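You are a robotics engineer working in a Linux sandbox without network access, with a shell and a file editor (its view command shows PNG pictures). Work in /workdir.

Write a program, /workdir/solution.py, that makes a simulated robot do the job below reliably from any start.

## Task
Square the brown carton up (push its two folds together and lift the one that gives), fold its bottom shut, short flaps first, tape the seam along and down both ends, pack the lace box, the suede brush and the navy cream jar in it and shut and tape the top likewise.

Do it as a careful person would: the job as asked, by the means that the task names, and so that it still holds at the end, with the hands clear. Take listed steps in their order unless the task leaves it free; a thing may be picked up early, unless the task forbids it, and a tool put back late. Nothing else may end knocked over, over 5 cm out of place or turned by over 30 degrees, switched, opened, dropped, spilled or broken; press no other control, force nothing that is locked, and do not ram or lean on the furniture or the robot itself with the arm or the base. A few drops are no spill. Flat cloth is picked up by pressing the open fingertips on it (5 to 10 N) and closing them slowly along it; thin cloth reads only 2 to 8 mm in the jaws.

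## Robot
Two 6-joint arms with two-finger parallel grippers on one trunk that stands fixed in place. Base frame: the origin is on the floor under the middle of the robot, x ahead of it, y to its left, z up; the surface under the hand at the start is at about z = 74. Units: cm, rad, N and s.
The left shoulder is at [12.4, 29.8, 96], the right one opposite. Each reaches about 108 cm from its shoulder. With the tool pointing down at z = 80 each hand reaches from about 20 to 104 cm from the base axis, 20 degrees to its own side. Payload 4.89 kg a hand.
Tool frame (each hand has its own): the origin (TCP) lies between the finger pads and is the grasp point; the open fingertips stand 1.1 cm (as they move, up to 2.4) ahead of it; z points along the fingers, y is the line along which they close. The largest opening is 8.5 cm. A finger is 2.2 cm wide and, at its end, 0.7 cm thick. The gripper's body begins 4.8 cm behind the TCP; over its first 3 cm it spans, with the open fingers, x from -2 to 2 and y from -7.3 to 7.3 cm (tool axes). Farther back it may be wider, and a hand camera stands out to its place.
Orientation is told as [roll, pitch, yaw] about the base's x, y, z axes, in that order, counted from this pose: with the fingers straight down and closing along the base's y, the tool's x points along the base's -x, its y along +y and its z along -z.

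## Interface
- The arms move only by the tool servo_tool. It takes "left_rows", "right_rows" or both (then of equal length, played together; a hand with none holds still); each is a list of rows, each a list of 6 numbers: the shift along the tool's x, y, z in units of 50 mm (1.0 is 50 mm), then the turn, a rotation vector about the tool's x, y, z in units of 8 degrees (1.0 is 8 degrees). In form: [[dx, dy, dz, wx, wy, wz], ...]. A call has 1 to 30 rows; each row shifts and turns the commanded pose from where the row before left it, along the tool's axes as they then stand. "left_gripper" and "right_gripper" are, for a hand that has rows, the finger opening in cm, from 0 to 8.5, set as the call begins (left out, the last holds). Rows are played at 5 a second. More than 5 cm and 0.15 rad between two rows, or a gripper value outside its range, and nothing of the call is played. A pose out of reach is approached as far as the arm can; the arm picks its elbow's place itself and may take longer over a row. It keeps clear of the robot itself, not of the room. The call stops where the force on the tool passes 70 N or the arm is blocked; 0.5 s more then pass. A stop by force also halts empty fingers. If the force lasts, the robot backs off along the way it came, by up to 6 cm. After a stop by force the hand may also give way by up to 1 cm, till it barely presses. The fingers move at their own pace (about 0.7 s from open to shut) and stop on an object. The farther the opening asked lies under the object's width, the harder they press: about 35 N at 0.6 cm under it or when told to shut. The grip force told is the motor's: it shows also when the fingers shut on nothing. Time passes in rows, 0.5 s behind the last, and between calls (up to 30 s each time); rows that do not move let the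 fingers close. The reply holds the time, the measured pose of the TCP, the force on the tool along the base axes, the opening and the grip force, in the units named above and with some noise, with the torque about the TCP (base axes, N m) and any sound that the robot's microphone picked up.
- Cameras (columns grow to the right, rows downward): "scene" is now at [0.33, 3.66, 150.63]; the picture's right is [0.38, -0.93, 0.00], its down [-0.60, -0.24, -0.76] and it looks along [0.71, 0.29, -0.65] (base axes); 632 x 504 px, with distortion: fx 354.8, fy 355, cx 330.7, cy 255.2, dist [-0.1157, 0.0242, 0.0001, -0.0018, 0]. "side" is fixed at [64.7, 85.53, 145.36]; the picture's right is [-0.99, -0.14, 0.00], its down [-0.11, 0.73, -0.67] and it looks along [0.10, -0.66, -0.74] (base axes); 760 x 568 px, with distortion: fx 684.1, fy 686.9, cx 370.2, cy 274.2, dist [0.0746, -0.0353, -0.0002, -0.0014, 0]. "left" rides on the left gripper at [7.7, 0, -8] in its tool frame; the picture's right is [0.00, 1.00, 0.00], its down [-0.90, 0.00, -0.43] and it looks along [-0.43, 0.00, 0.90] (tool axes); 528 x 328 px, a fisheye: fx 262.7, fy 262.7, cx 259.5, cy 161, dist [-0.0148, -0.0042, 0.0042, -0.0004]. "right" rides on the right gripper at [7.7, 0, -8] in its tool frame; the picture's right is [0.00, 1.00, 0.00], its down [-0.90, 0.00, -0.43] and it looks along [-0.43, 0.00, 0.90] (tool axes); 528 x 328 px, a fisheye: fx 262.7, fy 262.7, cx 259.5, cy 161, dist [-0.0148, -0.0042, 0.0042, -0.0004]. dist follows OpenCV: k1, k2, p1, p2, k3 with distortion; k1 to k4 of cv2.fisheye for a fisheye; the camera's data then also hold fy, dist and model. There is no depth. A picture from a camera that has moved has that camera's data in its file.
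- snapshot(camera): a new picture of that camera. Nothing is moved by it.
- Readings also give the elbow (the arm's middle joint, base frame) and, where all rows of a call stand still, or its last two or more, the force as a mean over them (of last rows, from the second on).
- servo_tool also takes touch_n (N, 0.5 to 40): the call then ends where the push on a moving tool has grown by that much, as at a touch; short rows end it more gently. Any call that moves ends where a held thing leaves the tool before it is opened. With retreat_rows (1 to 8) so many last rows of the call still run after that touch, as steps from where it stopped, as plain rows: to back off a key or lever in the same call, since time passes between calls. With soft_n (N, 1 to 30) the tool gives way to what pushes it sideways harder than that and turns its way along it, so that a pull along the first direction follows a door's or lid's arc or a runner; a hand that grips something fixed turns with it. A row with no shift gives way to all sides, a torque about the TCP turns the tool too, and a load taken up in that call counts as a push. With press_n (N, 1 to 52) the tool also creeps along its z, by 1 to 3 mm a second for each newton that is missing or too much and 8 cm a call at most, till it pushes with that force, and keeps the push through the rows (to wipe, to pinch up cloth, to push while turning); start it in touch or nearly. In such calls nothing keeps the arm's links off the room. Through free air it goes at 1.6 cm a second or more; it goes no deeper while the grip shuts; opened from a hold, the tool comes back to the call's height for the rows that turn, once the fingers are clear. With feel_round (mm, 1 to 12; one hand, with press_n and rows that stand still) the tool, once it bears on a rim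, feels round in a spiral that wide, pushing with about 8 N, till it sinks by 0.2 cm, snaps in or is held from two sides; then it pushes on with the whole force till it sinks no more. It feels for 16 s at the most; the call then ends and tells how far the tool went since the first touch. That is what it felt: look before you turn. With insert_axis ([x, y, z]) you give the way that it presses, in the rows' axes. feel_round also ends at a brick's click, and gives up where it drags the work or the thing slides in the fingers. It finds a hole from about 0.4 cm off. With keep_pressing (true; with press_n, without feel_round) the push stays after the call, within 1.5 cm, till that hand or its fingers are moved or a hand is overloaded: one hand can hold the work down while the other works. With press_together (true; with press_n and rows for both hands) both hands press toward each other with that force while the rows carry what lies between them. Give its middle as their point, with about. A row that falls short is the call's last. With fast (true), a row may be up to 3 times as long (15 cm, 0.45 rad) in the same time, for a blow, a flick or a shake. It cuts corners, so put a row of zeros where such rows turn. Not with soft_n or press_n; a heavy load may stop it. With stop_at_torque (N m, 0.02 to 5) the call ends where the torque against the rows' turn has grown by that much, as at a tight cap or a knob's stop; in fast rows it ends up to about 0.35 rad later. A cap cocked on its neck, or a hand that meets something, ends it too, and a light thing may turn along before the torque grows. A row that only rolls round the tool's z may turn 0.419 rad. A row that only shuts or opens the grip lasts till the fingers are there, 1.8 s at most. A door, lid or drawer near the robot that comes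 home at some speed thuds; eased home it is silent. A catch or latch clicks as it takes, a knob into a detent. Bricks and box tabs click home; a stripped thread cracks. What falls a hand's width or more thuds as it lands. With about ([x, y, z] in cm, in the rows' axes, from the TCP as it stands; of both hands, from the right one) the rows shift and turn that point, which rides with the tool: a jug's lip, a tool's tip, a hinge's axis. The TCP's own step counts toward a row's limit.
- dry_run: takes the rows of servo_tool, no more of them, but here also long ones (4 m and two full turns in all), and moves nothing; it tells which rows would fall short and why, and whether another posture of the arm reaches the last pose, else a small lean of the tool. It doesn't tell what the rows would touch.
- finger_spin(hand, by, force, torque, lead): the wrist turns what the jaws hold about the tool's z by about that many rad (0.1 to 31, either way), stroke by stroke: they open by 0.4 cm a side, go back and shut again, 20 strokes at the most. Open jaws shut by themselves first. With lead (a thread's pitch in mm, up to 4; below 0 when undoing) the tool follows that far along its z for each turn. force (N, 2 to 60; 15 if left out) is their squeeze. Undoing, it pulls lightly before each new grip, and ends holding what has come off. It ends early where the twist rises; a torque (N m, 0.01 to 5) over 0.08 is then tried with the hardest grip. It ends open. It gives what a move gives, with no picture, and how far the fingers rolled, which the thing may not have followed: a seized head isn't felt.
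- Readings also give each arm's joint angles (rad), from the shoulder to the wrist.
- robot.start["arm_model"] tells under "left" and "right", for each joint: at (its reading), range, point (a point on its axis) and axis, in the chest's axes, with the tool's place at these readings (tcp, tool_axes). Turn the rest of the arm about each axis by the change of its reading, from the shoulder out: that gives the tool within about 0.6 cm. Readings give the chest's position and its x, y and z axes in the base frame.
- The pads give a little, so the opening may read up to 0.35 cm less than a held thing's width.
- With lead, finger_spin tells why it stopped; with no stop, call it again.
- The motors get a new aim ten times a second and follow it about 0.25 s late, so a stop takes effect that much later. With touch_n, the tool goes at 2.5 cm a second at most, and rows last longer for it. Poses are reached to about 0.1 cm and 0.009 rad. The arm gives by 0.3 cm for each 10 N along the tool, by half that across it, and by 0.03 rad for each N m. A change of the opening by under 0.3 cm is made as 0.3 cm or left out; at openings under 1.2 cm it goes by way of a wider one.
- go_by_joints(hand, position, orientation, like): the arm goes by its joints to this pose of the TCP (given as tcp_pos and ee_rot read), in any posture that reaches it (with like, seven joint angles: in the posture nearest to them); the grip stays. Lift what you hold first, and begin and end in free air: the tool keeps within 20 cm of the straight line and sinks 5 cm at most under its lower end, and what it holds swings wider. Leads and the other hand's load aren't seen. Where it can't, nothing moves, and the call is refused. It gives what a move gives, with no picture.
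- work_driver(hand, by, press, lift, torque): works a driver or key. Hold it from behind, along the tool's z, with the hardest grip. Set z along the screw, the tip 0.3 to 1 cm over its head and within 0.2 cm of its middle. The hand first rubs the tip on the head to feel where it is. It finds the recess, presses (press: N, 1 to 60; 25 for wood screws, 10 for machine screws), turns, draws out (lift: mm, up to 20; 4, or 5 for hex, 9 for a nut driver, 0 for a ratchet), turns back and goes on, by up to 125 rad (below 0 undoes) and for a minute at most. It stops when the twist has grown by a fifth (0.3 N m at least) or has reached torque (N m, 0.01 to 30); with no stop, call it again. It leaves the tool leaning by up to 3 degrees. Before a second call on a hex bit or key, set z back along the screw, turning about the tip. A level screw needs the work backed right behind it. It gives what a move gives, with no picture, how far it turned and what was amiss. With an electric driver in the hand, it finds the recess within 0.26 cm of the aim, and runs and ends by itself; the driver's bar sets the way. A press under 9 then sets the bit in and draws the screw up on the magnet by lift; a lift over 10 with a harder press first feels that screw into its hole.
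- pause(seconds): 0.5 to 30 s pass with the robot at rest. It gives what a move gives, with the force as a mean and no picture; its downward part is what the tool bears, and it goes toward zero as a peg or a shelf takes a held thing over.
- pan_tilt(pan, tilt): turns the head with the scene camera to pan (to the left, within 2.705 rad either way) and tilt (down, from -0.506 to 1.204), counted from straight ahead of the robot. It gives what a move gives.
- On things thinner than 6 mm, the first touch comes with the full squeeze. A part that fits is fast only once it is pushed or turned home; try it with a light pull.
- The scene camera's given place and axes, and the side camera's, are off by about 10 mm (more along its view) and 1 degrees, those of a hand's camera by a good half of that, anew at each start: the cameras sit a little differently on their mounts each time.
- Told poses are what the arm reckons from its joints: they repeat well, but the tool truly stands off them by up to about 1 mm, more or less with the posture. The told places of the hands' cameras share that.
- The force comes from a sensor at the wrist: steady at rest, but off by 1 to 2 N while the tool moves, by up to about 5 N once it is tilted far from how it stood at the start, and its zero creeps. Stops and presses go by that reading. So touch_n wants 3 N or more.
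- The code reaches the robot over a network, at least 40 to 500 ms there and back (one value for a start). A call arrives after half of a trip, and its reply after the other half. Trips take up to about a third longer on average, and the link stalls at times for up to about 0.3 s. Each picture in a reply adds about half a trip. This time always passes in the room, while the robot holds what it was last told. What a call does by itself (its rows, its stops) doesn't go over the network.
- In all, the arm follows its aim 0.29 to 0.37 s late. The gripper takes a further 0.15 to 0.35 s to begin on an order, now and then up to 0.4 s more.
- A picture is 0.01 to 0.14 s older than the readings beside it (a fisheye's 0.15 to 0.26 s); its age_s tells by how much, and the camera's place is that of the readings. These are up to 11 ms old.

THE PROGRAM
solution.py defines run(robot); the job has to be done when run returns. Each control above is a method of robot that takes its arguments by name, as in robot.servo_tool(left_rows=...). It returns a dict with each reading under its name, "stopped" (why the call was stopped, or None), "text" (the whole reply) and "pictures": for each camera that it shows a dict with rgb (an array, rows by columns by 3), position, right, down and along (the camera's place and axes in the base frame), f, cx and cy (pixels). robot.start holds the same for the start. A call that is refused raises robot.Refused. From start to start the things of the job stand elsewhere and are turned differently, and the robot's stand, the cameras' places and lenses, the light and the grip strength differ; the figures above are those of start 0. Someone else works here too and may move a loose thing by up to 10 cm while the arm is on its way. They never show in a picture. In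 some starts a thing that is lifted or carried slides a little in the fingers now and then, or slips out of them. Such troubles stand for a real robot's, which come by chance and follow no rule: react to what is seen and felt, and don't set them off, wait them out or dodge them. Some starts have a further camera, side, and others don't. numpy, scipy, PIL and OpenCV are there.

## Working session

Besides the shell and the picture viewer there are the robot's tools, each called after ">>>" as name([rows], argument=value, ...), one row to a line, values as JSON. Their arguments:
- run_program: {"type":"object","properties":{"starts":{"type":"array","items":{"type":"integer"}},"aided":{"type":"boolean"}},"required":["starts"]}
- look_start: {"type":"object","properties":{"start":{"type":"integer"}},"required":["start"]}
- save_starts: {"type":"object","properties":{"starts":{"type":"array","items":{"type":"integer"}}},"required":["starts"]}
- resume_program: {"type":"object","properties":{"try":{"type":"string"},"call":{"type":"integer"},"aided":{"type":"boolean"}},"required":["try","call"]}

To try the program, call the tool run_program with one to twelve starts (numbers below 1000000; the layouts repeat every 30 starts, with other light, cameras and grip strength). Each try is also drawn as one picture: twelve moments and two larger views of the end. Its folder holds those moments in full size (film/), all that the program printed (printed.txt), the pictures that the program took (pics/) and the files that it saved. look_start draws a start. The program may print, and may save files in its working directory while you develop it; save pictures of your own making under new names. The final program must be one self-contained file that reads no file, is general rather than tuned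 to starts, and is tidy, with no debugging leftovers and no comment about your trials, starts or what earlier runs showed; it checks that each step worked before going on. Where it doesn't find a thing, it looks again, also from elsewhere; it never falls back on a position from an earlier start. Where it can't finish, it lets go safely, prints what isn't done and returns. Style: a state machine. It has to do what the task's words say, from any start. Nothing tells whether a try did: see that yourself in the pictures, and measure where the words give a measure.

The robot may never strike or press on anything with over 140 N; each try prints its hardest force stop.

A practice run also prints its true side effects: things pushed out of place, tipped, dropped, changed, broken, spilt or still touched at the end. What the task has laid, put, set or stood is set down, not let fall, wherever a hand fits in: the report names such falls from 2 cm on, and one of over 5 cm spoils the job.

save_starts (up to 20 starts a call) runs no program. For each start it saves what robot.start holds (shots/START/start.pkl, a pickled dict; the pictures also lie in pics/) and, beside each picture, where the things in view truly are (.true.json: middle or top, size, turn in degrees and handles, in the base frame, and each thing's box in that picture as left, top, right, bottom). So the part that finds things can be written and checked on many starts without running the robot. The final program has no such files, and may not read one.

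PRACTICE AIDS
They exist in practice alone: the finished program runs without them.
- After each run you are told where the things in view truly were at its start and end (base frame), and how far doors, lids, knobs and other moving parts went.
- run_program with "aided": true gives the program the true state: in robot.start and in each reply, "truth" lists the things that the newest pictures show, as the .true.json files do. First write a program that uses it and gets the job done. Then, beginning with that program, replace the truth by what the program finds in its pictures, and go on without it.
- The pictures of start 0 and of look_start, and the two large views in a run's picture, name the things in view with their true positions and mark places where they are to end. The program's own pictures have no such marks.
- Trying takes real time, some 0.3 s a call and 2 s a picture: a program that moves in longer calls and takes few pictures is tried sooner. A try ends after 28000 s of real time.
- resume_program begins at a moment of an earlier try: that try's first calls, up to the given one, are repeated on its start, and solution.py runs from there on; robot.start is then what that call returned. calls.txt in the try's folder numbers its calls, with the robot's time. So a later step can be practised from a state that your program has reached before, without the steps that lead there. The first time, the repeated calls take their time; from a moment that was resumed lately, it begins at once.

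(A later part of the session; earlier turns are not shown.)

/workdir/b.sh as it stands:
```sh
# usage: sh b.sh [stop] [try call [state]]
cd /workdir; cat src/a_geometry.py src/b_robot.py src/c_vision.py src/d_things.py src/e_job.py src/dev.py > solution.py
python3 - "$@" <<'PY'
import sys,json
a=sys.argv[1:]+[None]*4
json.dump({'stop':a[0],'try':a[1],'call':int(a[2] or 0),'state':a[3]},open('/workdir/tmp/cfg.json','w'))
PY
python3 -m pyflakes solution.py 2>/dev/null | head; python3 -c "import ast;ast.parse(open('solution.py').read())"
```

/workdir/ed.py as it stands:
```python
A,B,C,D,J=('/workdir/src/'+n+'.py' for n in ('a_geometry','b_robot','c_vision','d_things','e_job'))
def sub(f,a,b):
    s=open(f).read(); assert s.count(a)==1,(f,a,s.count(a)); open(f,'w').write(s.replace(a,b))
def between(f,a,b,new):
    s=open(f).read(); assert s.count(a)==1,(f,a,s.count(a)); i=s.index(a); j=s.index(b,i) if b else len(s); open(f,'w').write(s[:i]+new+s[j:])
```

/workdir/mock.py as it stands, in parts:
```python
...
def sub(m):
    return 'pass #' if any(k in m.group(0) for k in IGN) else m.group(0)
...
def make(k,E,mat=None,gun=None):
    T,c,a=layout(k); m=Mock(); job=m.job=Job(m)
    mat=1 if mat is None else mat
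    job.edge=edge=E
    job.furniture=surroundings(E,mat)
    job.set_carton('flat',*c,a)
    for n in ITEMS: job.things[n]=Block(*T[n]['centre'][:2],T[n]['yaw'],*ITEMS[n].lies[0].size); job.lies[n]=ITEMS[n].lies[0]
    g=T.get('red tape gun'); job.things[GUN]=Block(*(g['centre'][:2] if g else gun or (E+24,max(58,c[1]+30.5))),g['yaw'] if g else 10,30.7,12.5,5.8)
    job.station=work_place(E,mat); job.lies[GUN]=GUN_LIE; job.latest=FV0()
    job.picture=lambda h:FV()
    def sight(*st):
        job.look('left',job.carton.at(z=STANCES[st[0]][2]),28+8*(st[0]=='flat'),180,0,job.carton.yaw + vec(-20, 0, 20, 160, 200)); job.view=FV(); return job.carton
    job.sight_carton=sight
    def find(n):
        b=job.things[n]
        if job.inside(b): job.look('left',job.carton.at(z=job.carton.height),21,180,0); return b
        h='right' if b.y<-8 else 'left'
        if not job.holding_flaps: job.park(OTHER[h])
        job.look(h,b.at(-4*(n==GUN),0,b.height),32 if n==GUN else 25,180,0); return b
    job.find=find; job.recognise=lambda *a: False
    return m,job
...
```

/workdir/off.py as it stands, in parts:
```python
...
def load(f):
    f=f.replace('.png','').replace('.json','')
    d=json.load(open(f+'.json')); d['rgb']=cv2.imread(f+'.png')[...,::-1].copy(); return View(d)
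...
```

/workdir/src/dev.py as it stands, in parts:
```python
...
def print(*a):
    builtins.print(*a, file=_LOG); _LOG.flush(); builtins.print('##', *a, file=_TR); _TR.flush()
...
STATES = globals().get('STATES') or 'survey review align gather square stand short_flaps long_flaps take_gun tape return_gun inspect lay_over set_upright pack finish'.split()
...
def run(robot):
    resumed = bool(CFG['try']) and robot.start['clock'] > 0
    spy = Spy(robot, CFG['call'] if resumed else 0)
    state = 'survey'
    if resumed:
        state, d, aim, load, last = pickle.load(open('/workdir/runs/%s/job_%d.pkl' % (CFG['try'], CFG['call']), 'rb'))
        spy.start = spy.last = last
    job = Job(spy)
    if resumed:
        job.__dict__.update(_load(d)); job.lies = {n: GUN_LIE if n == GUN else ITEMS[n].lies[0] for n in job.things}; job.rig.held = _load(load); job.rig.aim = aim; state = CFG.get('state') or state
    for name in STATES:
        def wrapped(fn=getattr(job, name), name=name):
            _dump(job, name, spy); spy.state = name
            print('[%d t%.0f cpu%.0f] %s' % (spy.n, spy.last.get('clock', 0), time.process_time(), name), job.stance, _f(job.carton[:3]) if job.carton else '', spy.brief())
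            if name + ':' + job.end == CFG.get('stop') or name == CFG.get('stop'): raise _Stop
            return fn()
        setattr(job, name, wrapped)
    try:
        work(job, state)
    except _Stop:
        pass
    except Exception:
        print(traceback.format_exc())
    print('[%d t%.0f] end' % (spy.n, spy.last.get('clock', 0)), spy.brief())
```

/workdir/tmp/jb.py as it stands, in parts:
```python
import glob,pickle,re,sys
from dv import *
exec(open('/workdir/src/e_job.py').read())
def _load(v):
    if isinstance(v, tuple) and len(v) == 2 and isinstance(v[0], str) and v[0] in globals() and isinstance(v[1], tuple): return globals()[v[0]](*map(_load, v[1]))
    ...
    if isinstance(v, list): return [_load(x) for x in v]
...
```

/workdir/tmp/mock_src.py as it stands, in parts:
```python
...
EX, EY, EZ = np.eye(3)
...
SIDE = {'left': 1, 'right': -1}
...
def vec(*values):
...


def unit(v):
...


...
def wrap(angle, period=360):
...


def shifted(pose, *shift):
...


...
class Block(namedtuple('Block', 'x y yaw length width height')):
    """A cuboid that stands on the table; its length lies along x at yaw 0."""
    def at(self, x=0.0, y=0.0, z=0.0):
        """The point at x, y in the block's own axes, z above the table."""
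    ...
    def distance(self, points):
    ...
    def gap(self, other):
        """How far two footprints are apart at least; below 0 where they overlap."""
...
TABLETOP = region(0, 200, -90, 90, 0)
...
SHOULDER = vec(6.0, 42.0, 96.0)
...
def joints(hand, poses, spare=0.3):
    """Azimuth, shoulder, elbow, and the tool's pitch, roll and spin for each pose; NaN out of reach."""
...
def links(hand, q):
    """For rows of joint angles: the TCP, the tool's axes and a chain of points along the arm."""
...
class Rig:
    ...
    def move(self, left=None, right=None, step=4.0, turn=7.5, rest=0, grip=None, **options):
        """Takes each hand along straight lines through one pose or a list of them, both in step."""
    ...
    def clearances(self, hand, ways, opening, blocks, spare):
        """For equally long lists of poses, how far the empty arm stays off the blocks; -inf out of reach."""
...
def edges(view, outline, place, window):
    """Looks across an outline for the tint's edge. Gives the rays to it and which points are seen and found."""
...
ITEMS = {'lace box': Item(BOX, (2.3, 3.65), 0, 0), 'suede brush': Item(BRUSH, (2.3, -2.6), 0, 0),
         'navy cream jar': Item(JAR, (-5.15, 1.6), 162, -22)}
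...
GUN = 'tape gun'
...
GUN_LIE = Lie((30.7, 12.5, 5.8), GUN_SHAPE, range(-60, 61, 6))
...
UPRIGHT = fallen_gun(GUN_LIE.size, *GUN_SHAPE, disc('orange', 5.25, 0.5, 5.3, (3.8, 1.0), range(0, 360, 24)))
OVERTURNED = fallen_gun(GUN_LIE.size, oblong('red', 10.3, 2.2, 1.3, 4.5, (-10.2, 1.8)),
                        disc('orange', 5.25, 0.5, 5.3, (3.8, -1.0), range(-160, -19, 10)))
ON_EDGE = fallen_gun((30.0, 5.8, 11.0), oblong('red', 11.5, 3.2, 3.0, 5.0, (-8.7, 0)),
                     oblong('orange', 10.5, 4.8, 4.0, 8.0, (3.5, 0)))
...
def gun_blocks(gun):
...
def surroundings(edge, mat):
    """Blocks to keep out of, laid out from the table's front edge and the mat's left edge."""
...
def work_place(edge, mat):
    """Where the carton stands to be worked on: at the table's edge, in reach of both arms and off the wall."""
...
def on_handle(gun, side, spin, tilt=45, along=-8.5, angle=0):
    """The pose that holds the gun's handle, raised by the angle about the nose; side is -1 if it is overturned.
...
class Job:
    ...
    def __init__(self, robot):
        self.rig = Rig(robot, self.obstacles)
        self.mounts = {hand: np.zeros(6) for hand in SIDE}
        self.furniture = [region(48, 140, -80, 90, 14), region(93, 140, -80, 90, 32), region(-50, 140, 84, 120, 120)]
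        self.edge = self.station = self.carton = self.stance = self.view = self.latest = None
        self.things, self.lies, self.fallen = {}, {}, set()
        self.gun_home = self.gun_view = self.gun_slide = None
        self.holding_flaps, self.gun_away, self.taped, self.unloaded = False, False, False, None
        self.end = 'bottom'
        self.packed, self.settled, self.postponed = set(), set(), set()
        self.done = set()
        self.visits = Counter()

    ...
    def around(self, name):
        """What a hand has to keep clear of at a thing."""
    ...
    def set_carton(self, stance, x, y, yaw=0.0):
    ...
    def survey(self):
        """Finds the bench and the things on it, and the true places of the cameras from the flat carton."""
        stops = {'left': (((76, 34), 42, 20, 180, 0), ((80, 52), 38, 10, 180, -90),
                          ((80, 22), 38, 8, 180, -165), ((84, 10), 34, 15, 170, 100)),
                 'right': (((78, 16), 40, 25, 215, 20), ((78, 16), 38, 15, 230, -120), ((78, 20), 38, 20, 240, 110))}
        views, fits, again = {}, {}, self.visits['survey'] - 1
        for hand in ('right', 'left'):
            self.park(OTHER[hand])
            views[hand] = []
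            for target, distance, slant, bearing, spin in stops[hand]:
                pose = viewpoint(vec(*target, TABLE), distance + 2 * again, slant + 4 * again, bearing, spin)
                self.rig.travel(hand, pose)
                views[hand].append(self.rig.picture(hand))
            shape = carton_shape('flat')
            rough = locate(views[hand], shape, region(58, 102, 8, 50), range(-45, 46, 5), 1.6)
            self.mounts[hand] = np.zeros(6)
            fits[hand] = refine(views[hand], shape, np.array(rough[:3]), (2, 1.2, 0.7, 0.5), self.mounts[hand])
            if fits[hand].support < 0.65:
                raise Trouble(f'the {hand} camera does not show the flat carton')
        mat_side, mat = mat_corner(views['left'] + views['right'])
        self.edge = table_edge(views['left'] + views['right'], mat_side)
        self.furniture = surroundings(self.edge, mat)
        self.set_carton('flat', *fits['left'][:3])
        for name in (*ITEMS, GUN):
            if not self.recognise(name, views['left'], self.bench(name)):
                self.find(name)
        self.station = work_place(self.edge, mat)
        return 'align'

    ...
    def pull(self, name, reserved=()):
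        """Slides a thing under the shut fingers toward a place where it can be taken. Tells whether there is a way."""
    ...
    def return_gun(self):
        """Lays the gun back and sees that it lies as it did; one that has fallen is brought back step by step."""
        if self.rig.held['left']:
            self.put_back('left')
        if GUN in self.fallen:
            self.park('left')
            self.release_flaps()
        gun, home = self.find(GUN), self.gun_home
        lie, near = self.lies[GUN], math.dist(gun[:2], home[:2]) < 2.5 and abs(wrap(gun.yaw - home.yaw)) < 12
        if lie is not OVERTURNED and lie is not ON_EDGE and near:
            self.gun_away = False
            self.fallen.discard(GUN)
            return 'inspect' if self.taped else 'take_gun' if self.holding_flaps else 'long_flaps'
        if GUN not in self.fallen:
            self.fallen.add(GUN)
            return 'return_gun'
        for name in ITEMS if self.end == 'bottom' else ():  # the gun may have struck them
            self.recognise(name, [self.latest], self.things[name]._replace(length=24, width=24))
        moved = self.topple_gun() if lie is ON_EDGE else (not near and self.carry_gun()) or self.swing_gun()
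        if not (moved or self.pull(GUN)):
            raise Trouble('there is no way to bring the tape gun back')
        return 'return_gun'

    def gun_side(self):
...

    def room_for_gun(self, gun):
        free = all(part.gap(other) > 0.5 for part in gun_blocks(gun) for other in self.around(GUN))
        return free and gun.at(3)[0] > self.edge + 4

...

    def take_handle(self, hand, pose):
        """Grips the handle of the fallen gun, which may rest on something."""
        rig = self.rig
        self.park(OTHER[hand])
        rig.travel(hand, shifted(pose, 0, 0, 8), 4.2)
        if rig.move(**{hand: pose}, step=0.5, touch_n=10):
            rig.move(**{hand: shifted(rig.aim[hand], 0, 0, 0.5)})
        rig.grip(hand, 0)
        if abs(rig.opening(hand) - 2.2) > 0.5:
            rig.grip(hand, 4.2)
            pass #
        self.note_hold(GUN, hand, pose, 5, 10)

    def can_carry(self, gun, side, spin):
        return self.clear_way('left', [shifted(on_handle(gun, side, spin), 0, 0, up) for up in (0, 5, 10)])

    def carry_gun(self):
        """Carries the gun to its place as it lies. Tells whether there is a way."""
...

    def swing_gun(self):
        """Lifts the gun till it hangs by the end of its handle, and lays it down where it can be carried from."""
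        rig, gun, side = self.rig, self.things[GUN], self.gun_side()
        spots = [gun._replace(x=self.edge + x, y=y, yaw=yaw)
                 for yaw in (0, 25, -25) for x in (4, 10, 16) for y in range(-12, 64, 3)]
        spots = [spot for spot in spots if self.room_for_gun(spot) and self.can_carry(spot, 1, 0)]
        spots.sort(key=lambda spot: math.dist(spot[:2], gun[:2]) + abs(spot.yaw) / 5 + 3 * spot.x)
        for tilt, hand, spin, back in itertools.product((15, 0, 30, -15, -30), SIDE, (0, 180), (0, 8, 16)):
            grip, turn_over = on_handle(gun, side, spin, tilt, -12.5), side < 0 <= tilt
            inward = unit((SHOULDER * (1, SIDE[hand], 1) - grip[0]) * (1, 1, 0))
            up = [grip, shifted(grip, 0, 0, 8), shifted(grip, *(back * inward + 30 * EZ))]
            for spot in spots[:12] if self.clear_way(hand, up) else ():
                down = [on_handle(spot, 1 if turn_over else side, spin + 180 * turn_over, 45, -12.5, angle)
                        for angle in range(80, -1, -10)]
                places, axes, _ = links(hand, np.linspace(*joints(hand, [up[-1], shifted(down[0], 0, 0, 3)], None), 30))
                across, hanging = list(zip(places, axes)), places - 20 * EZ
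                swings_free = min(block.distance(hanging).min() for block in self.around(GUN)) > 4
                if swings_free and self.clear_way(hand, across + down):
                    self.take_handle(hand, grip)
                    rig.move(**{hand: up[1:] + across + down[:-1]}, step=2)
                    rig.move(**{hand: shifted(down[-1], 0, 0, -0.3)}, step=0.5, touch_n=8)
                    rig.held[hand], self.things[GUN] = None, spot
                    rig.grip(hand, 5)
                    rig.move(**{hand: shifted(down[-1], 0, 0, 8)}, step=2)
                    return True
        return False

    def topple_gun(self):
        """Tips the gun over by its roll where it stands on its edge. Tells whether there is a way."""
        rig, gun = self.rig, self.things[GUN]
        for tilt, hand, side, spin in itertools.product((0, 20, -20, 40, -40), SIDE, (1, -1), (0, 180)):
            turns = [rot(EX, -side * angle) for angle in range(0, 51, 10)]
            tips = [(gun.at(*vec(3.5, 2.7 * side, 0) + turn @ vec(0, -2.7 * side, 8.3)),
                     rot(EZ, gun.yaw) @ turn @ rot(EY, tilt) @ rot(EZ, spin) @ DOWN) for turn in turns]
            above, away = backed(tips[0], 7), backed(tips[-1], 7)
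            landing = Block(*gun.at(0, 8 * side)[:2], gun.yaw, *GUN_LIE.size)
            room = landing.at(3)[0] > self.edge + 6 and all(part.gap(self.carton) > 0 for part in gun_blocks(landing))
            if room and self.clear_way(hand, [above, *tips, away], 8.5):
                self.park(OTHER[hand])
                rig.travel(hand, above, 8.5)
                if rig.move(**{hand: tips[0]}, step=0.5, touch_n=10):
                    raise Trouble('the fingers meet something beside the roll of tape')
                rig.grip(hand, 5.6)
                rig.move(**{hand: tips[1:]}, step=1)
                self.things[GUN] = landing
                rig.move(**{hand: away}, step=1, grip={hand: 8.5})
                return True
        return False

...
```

```bash
cd /workdir && cp -r src old/src_066 && cat > tmp/e138.py <<'EOF'
from ed import *
sub(J,"""        moved = self.topple_gun() if lie is ON_EDGE else (not near and self.carry_gun()) or self.swing_gun()
        if not (moved or self.pull(GUN)):
""","""        means = [self.topple_gun] if lie is ON_EDGE else [self.slide_gun, self.carry_gun] * (not near) + [self.swing_gun]
        if not (any(move() for move in means) or self.pull(GUN)):
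""")
between(J,"    def room_for_gun(self, gun):","    def take_handle(","""    def gun_gaps(self, gun):
        return np.array([part.gap(other) for part in gun_blocks(gun) for other in self.around(GUN)])

    def onto_table(self, gun):
        \"\"\"How far the gun's roll lies behind the table's front edge, which is cut back at its left end.\"\"\"
        x, y, _ = gun.at(3)
        return x - self.edge - max(0.5 * (y - self.mat - 55), 0)

    def clear_way(self, hand, way, opening=4.2):
        unbroken = np.abs(np.diff(joints(hand, way, None)[:, 5])).max() < 2
        return unbroken and self.rig.clearances(hand, [way], opening, self.around(GUN) + [TABLETOP], 0.5)[0] > 0.2

""")
sub(J,"""    def can_carry(self, gun, side, spin):
""","""    def lay_gun(self, hand, way, spot):
        \"\"\"Takes the held gun along a way at whose end it lies at the spot, and lets go.\"\"\"
        rig = self.rig
        rig.move(**{hand: way[:-1]}, step=2, turn=5)
        rig.move(**{hand: shifted(way[-1], 0, 0, -0.3)}, step=0.5, touch_n=8)
        rig.held[hand], self.things[GUN] = None, spot
        rig.grip(hand, 5)
        rig.move(**{hand: shifted(way[-1], 0, 0, 8)}, step=2)

    def slide_gun(self):
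        \"\"\"Slides the gun by its handle to its place, or half of the way. Tells whether there is a way.\"\"\"
        gun, home, side = self.things[GUN], self.gun_home, self.gun_side()
        change = vec(home.x - gun.x, home.y - gun.y, wrap(home.yaw - gun.yaw))
        for count, late in itertools.product((20, 10), (1, 2.5, 0.5)):
            trail = [Block(*gun[:3] + change * (k, k, k ** late), *gun[3:]) for k in np.linspace(0, 1, 20)]
            gaps = np.array([self.gun_gaps(step) for step in trail])
            free = (gaps[:count] > np.minimum(gaps[[0, -1]].min(0) - 0.1, 1.5)).all()
            for tilt, spin in itertools.product((15, 0, 30, -15), (0, 180)) if free else ():
                way = [on_handle(step, side, spin, tilt) for step in trail[:count]]
                if self.clear_way('left', [shifted(way[0], 0, 0, 8), *way, shifted(way[-1], 0, 0, 8)]):
                    self.take_handle('left', way[0])
                    raised = (self.rig.aim['left'][0] - way[0][0])[2] + 0.3
                    self.lay_gun('left', [shifted(pose, 0, 0, raised) for pose in way] + way[-1:], trail[count - 1])
                    return True
        return False

    def can_carry(self, gun, side, spin):
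""")
between(J,"    def swing_gun(self):","    def topple_gun(",'''    def landings(self):
        """Free places that the gun can be carried from, first those near by and well on the table."""
        gun = self.things[GUN]
        spots = [gun._replace(x=self.edge + x, y=y, yaw=yaw)
                 for yaw in (0, 25, -25) for x in range(4, 29, 6) for y in range(-12, 68, 4)]
        spots = [spot for spot in spots
                 if self.onto_table(spot) > 4 and self.gun_gaps(spot).min() > 0.5 and self.can_carry(spot, 1, 0)]
        return sorted([self.gun_home] + spots, key=lambda spot: (
            math.dist(spot[:2], gun[:2]) + abs(spot.yaw) / 5 - 5 * min(self.onto_table(spot), 22)
            - 15 * (spot is self.gun_home)))

    def swing_gun(self):
        """Lifts the gun till it hangs by the end of its handle, and lays it down right side up if it can."""
        gun, side, spots = self.things[GUN], self.gun_side(), self.landings()
        for tilt, hand, spin, back in itertools.product((15, 0, 30, -15, -30), SIDE, (0, 180), (0, 8, 16)):
            grip, turn_over = on_handle(gun, side, spin, tilt, -12.5), side < 0 <= tilt
            inward = unit((SHOULDER * (1, SIDE[hand], 1) - grip[0]) * (1, 1, 0))
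            up = [grip, shifted(grip, 0, 0, 8), shifted(grip, *(back * inward + 30 * EZ))]
            for spot in spots if self.clear_way(hand, up) else ():
                down = [on_handle(spot, 1 if turn_over else side, spin + 180 * turn_over, 45, -12.5, angle)
                        for angle in range(80, -1, -10)]
                places, axes, _ = links(hand, np.linspace(*joints(hand, [up[-1], shifted(down[0], 0, 0, 3)], None), 30))
                across, hanging = list(zip(places, axes)), places - 20 * EZ
                swings_free = min(block.distance(hanging).min() for block in self.around(GUN)) > 4
                if swings_free and self.clear_way(hand, across + down):
                    self.take_handle(hand, grip)
                    self.lay_gun(hand, up[1:] + across + down, spot)
                    return True
        return False

''')
sub(J,"""            room = landing.at(3)[0] > self.edge + 6 and all(part.gap(self.carton) > 0 for part in gun_blocks(landing))
""","""            room = self.onto_table(landing) > 6 and all(part.gap(self.carton) > 0 for part in gun_blocks(landing))
""")
sub(J,"self.edge = self.station = self.carton","self.edge = self.mat = self.station = self.carton")
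sub(J,"mat_side, mat = mat_corner","mat_side, self.mat = mat_corner")
sub(J,"surroundings(self.edge, mat)","surroundings(self.edge, self.mat)")
sub(J,"work_place(self.edge, mat)","work_place(self.edge, self.mat)")
EOF
PYTHONPATH=. python3 tmp/e138.py; sed -i 's/job.edge=edge=E/job.edge=edge=E; job.mat=mat/' mock.py; sh b.sh
cat > tmp/mg.py <<'EOF'
import sys; sys.argv=['x']; __name__='m'
exec(open('/workdir/mock.py').read())
ES=pickle.load(open('/workdir/tmp/edges.pkl','rb'))
import itertools
C=((24,-16,72,0),(24,-16,72,1),(24.4,34.4,281,0),(37,51,268,1),(35,58,196,1),(17,-9,93,2),(27,30,-90,2),(20,60,-90,1),(10,-5,200,0),(16,-18,158,1),(24,-7,105,0),(18,-8,128,1),(10,1,77,1),(30,66,150,0),(24.9,45.3,10,2),(24,55,38,2),(31,54,33,0),(25,56,5,1),(22,52,-30,0),(20,62,60,0))
LIES=[UPRIGHT,OVERTURNED,ON_EDGE]
for k in map(int,os.environ['K'].split(',')):
  E,mat=ES[k]
  for x,y,yaw,side in [C[int(i,36)] for i in os.environ.get("CS","0123456789abcdefghij")]:
    m,job=make(k,E,mat); job.set_carton('bottom shut',*job.station); job.carton=job.carton._replace(height=float(os.environ.get('H',24.7)))
    for n,p in zip(ITEMS,((25,10,90),(34,5,0),(7,-2,0))): job.things[n]=job.things[n]._replace(x=E+p[0],y=p[1],yaw=p[2])
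    job.gun_home=job.things[GUN]; job.things[GUN]=Block(E+x,y,yaw,*LIES[side].size); job.lies[GUN]=LIES[side]
    job.fallen.add(GUN); seq=[]; t=time.time()
    for nm,lie in (('swing_gun',0),('topple_gun',1),('carry_gun',None),('slide_gun',None),('pull',None)):
        def wr(*a,f=getattr(job,nm),nm=nm,lie=lie):
            r=f(*a)
            if r:
                seq.append(nm[:5])
                if lie is not None: job.lies[GUN]=LIES[lie]; job.things[GUN]=Block(*job.things[GUN][:3],*GUN_LIE.size)
            return r
        setattr(job,nm,wr)
    def th(h,p,f=job.take_handle):
        seq.append(h[0]); f(h,p)
        if sys._getframe(1).f_code.co_name in('swing_gun','slide_gun'): job.rig.held[h]=job.rig.held[h]._replace(balls=np.zeros((1,4)))
    job.take_handle=th
    try:
        for _ in range(9):
            if job.return_gun()!='return_gun': seq.append('OK'); break
            g=job.things[GUN]; seq.append('(%.0f,%.0f,%.0f)'%(g.x-E,g.y,g.yaw))
    except Trouble as e: seq.append('TROUBLE '+str(e))
    W={}
    for key,v in m.warn.items():
        if not key[0].startswith(("tape gun","table","furn2")): W[key[0]]=min(v,W.get(key[0],9))
    print(k,E,(x,y,yaw,side),' '.join(seq),'%.0fs'%(time.time()-t),W or '')
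EOF
(K=4 timeout 550 python3 tmp/mg.py > tmp/o1.txt 2>&1 &  K=7 timeout 550 python3 tmp/mg.py > tmp/o2.txt 2>&1; wait); cat tmp/o1.txt tmp/o2.txt
```

```text
4 63.7 (24, -16, 72, 0) r swing (16,-12,0) l carry (24,58,10) OK 9s 
4 63.7 (24, -16, 72, 1) r swing (16,-12,0) l carry (24,58,10) OK 8s 
4 63.7 (24.4, 34.4, 281, 0) l slide (24,58,370) OK 3s {'furn5 left': 3.1}
4 63.7 (37, 51, 268, 1) pull (28,54,268) l slide (26,56,316) l slide (24,58,370) l swing (24,58,10) OK 5s 
4 63.7 (35, 58, 196, 1) pull (25,58,196) l slide (24,58,370) l swing (24,58,10) OK 5s 
4 63.7 (17, -9, 93, 2) toppl (9,-9,93) r swing (16,-8,0) l carry (24,58,10) OK 7s 
4 63.7 (27, 30, -90, 2) pull (25,40,-90) pull (24,50,-90) pull (25,60,-90) toppl (17,60,-90) l slide (24,58,10) l swing (24,58,10) OK 6s 
4 63.7 (20, 60, -90, 1) l slide (24,58,10) l swing (24,58,10) OK 2s 
4 63.7 (10, -5, 200, 0) r swing (16,-8,0) l carry (24,58,10) OK 8s 
4 63.7 (16, -18, 158, 1) r swing (16,-12,0) l carry (24,58,10) OK 9s 
4 63.7 (24, -7, 105, 0) r swing (16,-8,0) l carry (24,58,10) OK 7s 
4 63.7 (18, -8, 128, 1) r swing (16,-8,0) l carry (24,58,10) OK 6s 
4 63.7 (10, 1, 77, 1) l swing (16,-8,0) l carry (24,58,10) OK 6s 
4 63.7 (30, 66, 150, 0) pull (25,57,150) l slide (24,58,10) OK 3s 
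4 63.7 (24.9, 45.3, 10, 2) toppl (24,53,10) l slide (24,58,10) l swing (24,58,10) OK 2s {'furn5 left': 0.6, 'furn4 left': 2.9}
4 63.7 (24, 55, 38, 2) toppl (19,61,38) l slide (24,58,10) l swing (24,58,10) OK 2s {'furn5 left': 2.4}
4 63.7 (31, 54, 33, 0) l slide (24,58,10) OK 2s 
4 63.7 (25, 56, 5, 1) l slide (24,58,10) l swing (24,58,10) OK 2s 
4 63.7 (22, 52, -30, 0) l slide (24,58,10) OK 0s 
4 63.7 (20, 62, 60, 0) l slide (24,58,10) OK 0s 
7 68.7 (24, -16, 72, 0) r swing (16,-12,0) l carry (24,58,10) OK 9s 
7 68.7 (24, -16, 72, 1) r swing (16,-12,0) l carry (24,58,10) OK 9s 
7 68.7 (24.4, 34.4, 281, 0) l slide (24,58,370) OK 1s 
7 68.7 (37, 51, 268, 1) pull (28,54,268) pull (23,58,268) l slide (24,58,370) l swing (22,56,0) l slide (24,58,10) OK 9s 
7 68.7 (35, 58, 196, 1) pull (25,58,196) l swing (24,58,10) OK 5s 
7 68.7 (17, -9, 93, 2) toppl (9,-9,93) r swing (16,-8,0) l carry (24,58,10) OK 7s 
7 68.7 (27, 30, -90, 2) pull (25,40,-90) pull (24,50,-90) pull (25,60,-90) toppl (17,60,-90) l slide (24,58,10) l swing (22,56,0) l slide (24,58,10) OK 11s 
7 68.7 (20, 60, -90, 1) l slide (24,58,10) l swing (22,56,0) l slide (24,58,10) OK 2s 
7 68.7 (10, -5, 200, 0) r swing (16,-8,0) l carry (24,58,10) OK 8s 
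7 68.7 (16, -18, 158, 1) r swing (16,-12,0) l carry (24,58,10) OK 7s 
7 68.7 (24, -7, 105, 0) TROUBLE there is no way to bring the tape gun back 2s 
7 68.7 (18, -8, 128, 1) r swing (16,-8,0) l carry (24,58,10) OK 6s 
7 68.7 (10, 1, 77, 1) l swing (4,-12,0) l carry (24,58,10) OK 5s 
7 68.7 (30, 66, 150, 0) pull (25,57,150) l swing (24,58,10) OK 4s 
7 68.7 (24.9, 45.3, 10, 2) toppl (24,53,10) l slide (24,58,10) l swing (22,56,0) l slide (24,58,10) OK 2s {'furn5 left': 0.8}
7 68.7 (24, 55, 38, 2) toppl (19,61,38) l slide (24,58,10) l swing (22,56,0) l slide (24,58,10) OK 2s {'furn5 left': 1.5}
7 68.7 (31, 54, 33, 0) l slide (24,58,10) OK 0s 
7 68.7 (25, 56, 5, 1) l swing (22,56,0) l slide (24,58,10) OK 2s 
7 68.7 (22, 52, -30, 0) l slide (24,58,10) OK 0s 
7 68.7 (20, 62, 60, 0) l slide (24,58,10) OK 0s 
```

```bash
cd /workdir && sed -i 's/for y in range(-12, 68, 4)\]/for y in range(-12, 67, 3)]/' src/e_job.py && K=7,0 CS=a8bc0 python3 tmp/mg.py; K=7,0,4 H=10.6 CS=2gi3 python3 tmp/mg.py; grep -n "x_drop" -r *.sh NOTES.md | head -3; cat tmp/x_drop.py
```

```text
7 68.7 (24, -7, 105, 0) TROUBLE there is no way to bring the tape gun back 3s 
7 68.7 (10, -5, 200, 0) r swing (16,-9,0) l carry (24,58,10) OK 8s 
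7 68.7 (18, -8, 128, 1) r swing (16,-9,0) l carry (24,58,10) OK 8s 
7 68.7 (10, 1, 77, 1) l swing (4,-12,0) l carry (24,58,10) OK 6s 
7 68.7 (24, -16, 72, 0) r swing (16,-12,0) l carry (24,58,10) OK 7s 
0 58.7 (24, -7, 105, 0) r swing (16,-9,0) l carry (24,60,10) OK 8s 
0 58.7 (10, -5, 200, 0) r swing (16,-9,0) l carry (24,60,10) OK 8s 
0 58.7 (18, -8, 128, 1) r swing (16,-9,0) l carry (24,60,10) OK 8s 
0 58.7 (10, 1, 77, 1) l swing (16,-9,0) l carry (24,60,10) OK 8s 
0 58.7 (24, -16, 72, 0) r swing (16,-12,0) l carry (24,60,10) OK 10s 
7 68.7 (24.4, 34.4, 281, 0) l slide (24,58,370) OK 1s 
7 68.7 (31, 54, 33, 0) l slide (24,58,10) OK 1s 
7 68.7 (22, 52, -30, 0) l slide (24,58,10) OK 1s 
7 68.7 (37, 51, 268, 1) pull (28,54,268) pull (23,58,268) l slide (24,58,370) l swing (22,57,0) OK 11s 
0 58.7 (24.4, 34.4, 281, 0) pull (23,44,281) l slide (24,60,370) OK 4s 
0 58.7 (31, 54, 33, 0) pull (26,63,33) l slide (24,60,10) OK 5s 
0 58.7 (22, 52, -30, 0) l slide (24,60,10) OK 1s 
0 58.7 (37, 51, 268, 1) pull (29,57,268) l slide (24,60,370) l swing (24,60,10) OK 7s 
4 63.7 (24.4, 34.4, 281, 0) l slide (24,58,370) OK 1s 
4 63.7 (31, 54, 33, 0) l slide (24,58,10) OK 1s 
4 63.7 (22, 52, -30, 0) l slide (24,58,10) OK 1s 
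4 63.7 (37, 51, 268, 1) pull (28,54,268) l slide (26,56,316) l slide (24,58,370) l swing (24,58,10) OK 7s 
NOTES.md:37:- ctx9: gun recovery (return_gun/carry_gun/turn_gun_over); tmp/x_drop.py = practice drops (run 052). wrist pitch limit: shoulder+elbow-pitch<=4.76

# ---- practice: lets the gun fall at chosen rows of its way
_work = work
def work(job, state):
    spy = job.rig.robot; plain = Spy.__getattr__(spy, 'servo_tool')
    seed = int(abs(spy.start['left_tcp_pos'][0] * 100 + spy.start['right_tcp_pos'][1] * 1000)) + SEED
    rng = np.random.default_rng(seed); st = dict(left=DROPS, rows=None, at=0)
    def servo(**kw):
        hold = job.rig.held['left']
        if not (hold and hold.pose is None and st['left']):
            st['rows'] = None; return plain(**kw)
        if st['rows'] is None: st['rows'], st['at'] = 0, (ROWS[DROPS - st['left']] if ROWS else int(rng.integers(*SPAN)))
        n = len(kw.get('left_rows', []))
        if st['rows'] + n < st['at']:
            st['rows'] += n; return plain(**kw)
        k = max(1, st['at'] - st['rows']); st['left'] -= 1
        plain(left_rows=kw['left_rows'][:k]); plain(left_rows=[[0] * 6] * 8, left_gripper=7.0)
        rep = dict(plain(left_rows=[[0] * 6] * 8, left_gripper=0.0))
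        r = spy.snapshot(camera='scene'); tr = r.get('truth') or []
        if isinstance(tr, dict): tr = tr.get('things', tr)
        cv2.imwrite('drop_%d.png' % spy.n, np.asarray(r['pictures']['scene']['rgb'])[..., ::-1])
        print('DROP', spy.n, 'row', st['at'], _f(rep['left_tcp_pos']), 'o', rep['left_opening'], [(t['centre'], t['yaw'], t.get('tilt')) for t in tr if 'gun' in t['name']])
        rep['stopped'] = 'stopped in row 1 (left hand): the held thing left the tool'
        return rep
    spy.servo_tool = servo
    def found(name, f=job.find):
        b = f(name)
        if name == GUN and GUN in job.fallen: print('   gun', _f(b[:3]), job.gun_side())
        return b
    job.find = found
    for s in ('return_gun', 'take_gun', 'long_flaps'):
        def fresh(f=getattr(job, s), s=s):
            if s == 'long_flaps': job.visits['return_gun'] = 0
            return f()
        setattr(job, s, fresh)
    _work(job, state)
```

```bash
cd /workdir && python3 - <<'EOF'
s=open('src/dev.py').read()
s=s.replace("    for name in STATES:\n","    if resumed and job.mat is None: job.mat = job.furniture[0].y + job.furniture[0].width / 2 - 56\n    for name in STATES:\n")
open('src/dev.py','w').write(s)
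EOF
sh b.sh none 066_start184 352; cat tmp/cfg.json
```

```text
{"stop": "none", "try": "066_start184", "call": 352, "state": null}
```

>>> resume_program(try="066_start184", call=352, aided=false)

```text
start 184: the program ran to its end; ended at 1027 s after 23 calls; force stops 0; side effects: none; picture: runs/067_start184/film.png
truly, at the start (base frame, cm): lace box middle [98.9, 9.0, 75.3], turned -53.0 degrees; brown carton inside top [71.5, 32.5, 82.8], turned -89.0 degrees; suede brush middle [82.1, 1.3, 76.0], turned -9.0 degrees; navy cream jar middle [69.9, -0.3, 76.1], turned 156.0 degrees; brown carton right bottom flap middle [67.4, 11.9, 74.5], turned to -0.0 degrees (shut 90.0, open 0.0); brown carton back bottom flap middle [66.9, 15.4, 75.2], turned to 0.0 degrees (shut 90.0, open 0.0); brown carton right wall middle [76.4, 12.1, 74.5], turned to 2.0 degrees (shut 90.0, open 0.0); brown carton left bottom flap middle [66.9, 35.9, 74.9], turned to 0.0 degrees (shut 90.0, open 0.0); brown carton back wall middle [76.3, 15.6, 75.2], turned to 178.0 degrees (shut 90.0, open 0.0); brown carton front bottom flap middle [66.6, 32.4, 74.2], turned to 0.0 degrees (shut 90.0, open 0.0); brown carton left wall middle [75.9, 36.1, 74.9], turned to 2.0 degrees (shut 90.0, open 0.0); brown carton right top flap middle [85.4, 12.3, 74.5], turned to -0.0 degrees (shut 90.0, open 0.0); brown carton back top flap middle [85.7, 15.8, 75.2], turned to 0.0 degrees (shut 90.0, open 0.0); polishing cloth middle [86.1, -20.8, 76.1], its own corners [[80.2, -13.8, 74.2], [78.0, -23.5, 74.2], [93.2, -21.0, 74.2], [91.5, -9.5, 74.3]], 30% lying open; brown carton left top flap middle [84.9, 36.3, 74.9], turned to 0.0 degrees (shut 90.0, open 0.0)
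truly, at the end (base frame, cm): brown carton middle [82.7, 27.6, 79.2], turned -90.0 degrees; lace box middle [76.6, 31.3, 76.0], turned 1.0 degrees; brown carton inside top [74.0, 27.5, 74.8], turned -90.0 degrees; suede brush middle [76.4, 25.3, 76.5], turned 1.0 degrees; navy cream jar middle [68.8, 29.0, 76.6], turned -176.0 degrees; brown carton left top flap middle [74.0, 35.4, 83.3], turned to 98.2 degrees (shut 90.0, open 0.0); brown carton back top flap middle [69.7, 27.5, 84.3], turned to 90.6 degrees (shut 90.0, open 0.0); brown carton left wall middle [74.0, 39.7, 79.2], turned to 89.7 degrees (shut 90.0, open 0.0); brown carton back wall middle [65.3, 27.4, 79.2], turned to 90.3 degrees (shut 90.0, open 0.0); brown cream jar middle [72.4, -48.6, 76.9], turned 0.0 degrees
truly, parts that move: brown carton right bottom flap turns from 90 (shut) to 0 (open) degrees: -0 at the start, -0 to 163.9 on the way, 89.7 at the end; brown carton back bottom flap turns from 90 (shut) to 0 (open) degrees: 0 at the start, -1.2 to 90.7 on the way, 90 at the end; brown carton right wall turns from 90 (shut) to 0 (open) degrees: 2 at the start, 2 to 135 on the way, 89.7 at the end; brown carton left bottom flap turns from 90 (shut) to 0 (open) degrees: 0 at the start, 0 to 166.3 on the way, 89.7 at the end; brown carton back wall turns from 90 (shut) to 0 (open) degrees: 178 at the start, 45 to 178 on the way, 90.3 at the end; brown carton front bottom flap turns from 90 (shut) to 0 (open) degrees: 0 at the start, -1.4 to 90.7 on the way, 90 at the end; brown carton left wall turns from 90 (shut) to 0 (open) degrees: 2 at the start, 2 to 135 on the way, 89.7 at the end; brown carton right top flap turns from 90 (shut) to 0 (open) degrees: -0 at the start, -0 to 163 on the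 way, 96.9 at the end
```

```bash
cd /workdir && cat runs/067_start184/log.txt; head -24 runs/067_start184/trace.txt | cut -c1-200; for n in $(ls runs/067_start184/job_*.pkl | sed 's/.*job_//;s/.pkl//' | sort -n); do python3 tmp/jb.py 067_start184 $n | sed 's/.*tape gun/gun/'; done; grep -n "x_drop\|DROPS" ~/.bash_history /tmp/bash_jobs.*/*/cmd 2>/dev/null | tail -3; for r in runs/052_* runs/053_*; do echo $r $(grep -c DROP $r/log.txt); done
```

```text
[352 t947 cpu1] return_gun top shut (74.1,27.6,0.7) 
[364 t994 cpu4] return_gun top shut (74.1,27.6,0.7) 
[367 t1003 cpu6] inspect top shut (74.1,27.6,0.7) 
[375 t1027 cpu7] finish top shut (74.1,27.5,0.7) 
All done.
[375 t1027] end 
## [352 t947 cpu1] return_gun top shut (74.1,27.6,0.7) 
353 t954 return_gun:1592>park:987>travel:361 28 L(46.1,52.0,106.0) F(-0.2,-0.3,0.0) o8.5 R(67.1,26.7,86.4) F(0.8,-1.4,4.2) o0.0 
354 t956 return_gun:1593>release_flaps:1474 9 R(59.0,18.7,94.1) F(0.6,-1.6,1.8) o0.0 
355 t963 look_at:957>park:987>travel:361 29 R(46.0,-32.0,106.0) F(0.8,-0.6,-0.4) o8.5 
356 t969 look_at:958>look:902>travel:361 25 L(89.7,53.0,101.8) F(-0.8,0.4,0.3) o8.5 
357 look:903>picture:884>picture:365 PIC left 
358 t978 slide_gun:1658>take_handle:1629>travel:361 29 L(89.4,48.1,84.9) F(-0.9,-0.1,0.6) o4.2 
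359 t982 <genexpr>:1606>slide_gun:1658>take_handle:1630 17 L(89.4,48.1,76.8) F(-0.6,-0.2,0.7) o4.2 
360 t984 slide_gun:1658>take_handle:1632>grip:256 1 L(89.4,48.1,76.8) F(-1.8,-0.3,0.6) o2.2 
361 t989 <genexpr>:1606>slide_gun:1660>lay_gun:1641 20 L(85.9,56.0,77.1) F(-0.2,-0.3,-4.1) o2.2 
362 t990 <genexpr>:1606>slide_gun:1660>lay_gun:1642 2 L(85.9,56.0,76.7) F(-0.2,0.3,2.7) o2.2 
363 t992 slide_gun:1660>lay_gun:1644>grip:256 1 L(85.8,56.0,76.7) F(-0.3,-0.1,0.4) o5.0 
364 t994 <genexpr>:1606>slide_gun:1660>lay_gun:1645 5 L(85.9,56.0,84.7) F(-0.7,0.1,-0.2) o5.0 
## [364 t994 cpu4] return_gun top shut (74.1,27.6,0.7) 
365 t997 return_gun:1592>park:987>travel:361 13 L(46.1,52.2,106.1) F(-0.8,-0.1,0.0) o8.5 
366 t1003 look_at:958>look:902>travel:361 23 L(85.7,56.1,101.8) F(-0.7,-0.2,0.4) o8.5 
367 look:903>picture:884>picture:365 PIC left 
## [367 t1003 cpu6] inspect top shut (74.1,27.6,0.7) 
368 t1008 sight_carton:913>look:902>travel:361 10 L(69.4,25.8,102.8) F(-0.2,0.2,0.8) o8.5 
369 look:903>picture:884>picture:365 PIC left 
370 t1012 inspect:1737>look:902>travel:361 10 L(71.5,44.7,100.3) F(0.4,-1.0,-0.6) o8.5 
371 look:903>picture:884>picture:365 PIC left 
372 t1016 inspect:1738>park:987>travel:361 17 L(46.0,51.9,106.0) F(-0.3,-0.5,0.3) o8.5 
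373 t1022 inspect:1737>look:902>travel:361 21 R(69.9,9.0,99.0) F(0.5,-2.2,0.3) o8.5 
gun': array([98.03, 56.07,  8.06])}
gun': array([93.93, 59.43, 11.08])}
gun': array([93.92, 59.48, 11.67])}
gun': array([93.92, 59.48, 11.67])}
runs/052_start0 1
runs/052_start10 1
runs/052_start17 1
runs/052_start2 1
runs/052_start20 0
runs/052_start22 1
runs/052_start25 1
runs/052_start3 1
runs/052_start7 1
runs/052_start9 1
runs/053_start0 1
runs/053_start10 1
runs/053_start20 1
runs/053_start22 1
runs/053_start3 1
runs/053_start6 1
runs/053_start7 1
```

```bash
cd /workdir && python3 - <<'EOF'
import re,glob
L=[l for l in open('runs/066_start180/trace.txt') if l[0].isdigit()]
on=False;tot=0
for l in L:
    if 'grasp_gun' in l and 'grip:' in l: on=True; continue
    if on and 'put:' in l and 'grip:' in l: break
    p=l.split()
    if on and p[1][0]=='t' and 'L(' in l and p[4].startswith('L'):
        tot+=int(p[3]); 
        if int(p[3])>8: print(tot,l[:110].strip())
print(tot)
for f in sorted(glob.glob('runs/0[3-6]*/trace.txt')):
    if 'DROP' in open(f).read(): continue
    T=open(f).readlines()
    for i,l in enumerate(T):
        if 'tape gun has slipped' in l: print(f,T[i-1][:130].strip())
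EOF
grep -h "DROP" runs/052_*/log.txt runs/053_*/log.txt | cut -c1-90
```

```text
38 134 t337 tape:1557>travel:361 30 L(72.7,60.4,120.3) F(-3.0,0.5,-5.2) o2.2 R(69.4,32.8,94.8) F(-1.1,-1.7,10.8)
58 138 t344 tape:1560 12 L(76.4,40.3,121.9) F(-2.5,0.4,-4.7) o2.2 R(69.4,32.8,94.8) F(-1.2,-0.5,11.2) o0.0
69 139 t347 tape:1560 11 L(78.2,20.5,122.9) F(-2.6,-0.2,-4.9) o2.2 R(69.4,32.8,94.8) F(-0.5,0.0,11.0) o0.0
85 140 t351 tape:1562 16 L(72.3,6.8,107.7) F(-2.4,-1.0,-4.3) o2.2 R(69.4,32.8,94.8) F(-1.0,-0.4,11.1) o0.0
134 150 t368 tape:1568 12 L(71.3,18.6,117.6) F(-2.2,-0.8,-5.0) o2.2 R(69.4,32.8,94.8) F(-1.5,0.6,11.1) o0.0
178 162 t390 tape:1576>roll:1552 12 L(69.7,35.7,116.0) F(-2.8,-0.9,0.1) o2.2 R(62.9,31.7,94.8) F(-0.9,-0.9,11.1) o
197 165 t396 tape:1576>roll:1552 11 L(68.9,44.3,114.4) F(-3.1,-0.5,0.6) o2.2 R(62.9,31.7,94.8) F(-0.9,-1.0,10.9) o
212 167 t401 tape:1576>roll:1552 11 L(68.1,52.6,112.2) F(-3.3,-0.5,1.1) o2.2 R(62.9,31.7,94.8) F(-0.3,-0.9,10.9) o
227 169 t405 tape:1576>roll:1552 11 L(67.4,61.0,109.3) F(-3.3,0.4,1.3) o2.2 R(62.9,31.7,94.8) F(-0.8,-1.1,11.1) o0
318 182 t434 return_gun:1590>put_back:1278>travel:361 30 L(72.7,62.1,102.2) F(-2.4,-0.3,-5.0) o2.2 R(63.0,31.6,94.
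329 183 t438 return_gun:1590>put_back:1278>travel:361 11 L(75.7,62.0,83.8) F(-2.0,-0.1,-4.7) o2.2 R(63.0,31.6,94.8
346 186 t442 return_gun:1590>put_back:1281>put:1268 15 L(75.6,61.9,76.9) F(-2.4,-0.4,-2.3) o2.2 STOP stopped in ro
346
runs/048_start29/trace.txt 364 t916 put_back:1124>put:1110>travel:351 2 L(84.0,56.7,82.4) F(0.5,0.8,1.1) o0.0 STOP stopped in row 2 (left hand): the held thi
runs/050_start8/trace.txt 301 t760 tape:1369 16 L(76.0,1.6,108.8) F(3.5,0.4,2.8) o0.0 R(75.0,28.2,86.7) F(-0.6,-1.9,3.6) o0.0 STOP stopped in row 7 (left ha
runs/059_start36/trace.txt 140 t393 return_gun:1507>swing_gun:1567 30 L(77.1,57.8,104.3) F(-0.7,-0.7,1.3) o0.0 STOP stopped in row 8 (left hand): the held th
runs/064_start157/trace.txt 163 t452 put_back:1254>put:1240>travel:361 27 L(86.2,58.9,89.4) F(-0.7,0.5,3.8) o4.8 R(79.3,22.8,95.1) F(0.1,0.0,7.2) o0.0 STOP st
runs/066_start184/trace.txt 352 t947 return_gun:1590>put_back:1278>travel:361 10 L(86.0,56.1,83.9) F(0.1,0.5,1.1) o0.0 STOP stopped in row 10 (left hand): the
runs/066_start184/trace.txt 363 t1001 return_gun:1605>swing_gun:1667 30 L(61.5,52.2,91.5) F(0.6,0.3,0.3) o0.0 STOP stopped in row 30 (left hand): the held thi
DROP 139 row 95 (72.0,7.8,107.5) o 0.0 []
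DROP 130 row 41 (81.0,59.5,117.0) o 2.2 [([84.1, 50.0, 114.4], -77.0, 69)]
DROP 132 row 56 (76.7,53.5,118.0) o 3.37 [([73.3, 47.4, 107.0], -126.0, 82)]
DROP 164 row 65 (82.3,35.2,121.7) o 2.2 [([83.0, 28.0, 109.8], -91.0, 89)]
DROP 158 row 22 (81.0,62.1,106.4) o 0.0 []
DROP 171 row 80 (82.4,8.6,120.7) o 0.0 []
DROP 137 row 91 (75.3,2.4,107.9) o 0.0 [([83.9, -10.2, 77.1], 65.0, 2)]
DROP 165 row 76 (84.0,-3.3,116.5) o 0.0 [([84.3, -18.5, 77.1], 158.0, 180)]
DROP 235 row 94 (80.1,-3.9,107.8) o 0.0 []
DROP 137 row 34 (75.8,68.6,112.8) o 0.0 []
DROP 143 row 117 (76.5,5.1,110.9) o 0.0 []
DROP 175 row 122 (75.4,5.8,110.1) o 0.0 []
DROP 171 row 105 (76.3,5.0,107.6) o 0.0 []
DROP 143 row 111 (75.5,5.2,107.8) o 0.0 []
DROP 151 row 94 (70.7,5.2,107.6) o 0.0 []
DROP 171 row 111 (82.1,0.4,110.0) o 0.0 []
```

```bash
cd /workdir && sh b.sh lay_over && sed 's/int(rng.integers(\*SPAN))/int(rng.choice(SPAN))/' tmp/x_drop.py > tmp/x_drop2.py && (echo "SEED=5; DROPS=1; ROWS=None; SPAN=list(range(6,50))+list(range(290,330))"; cat tmp/x_drop2.py) >> solution.py && python3 -c "import ast;ast.parse(open('solution.py').read())"
```

```text
(no output)
```

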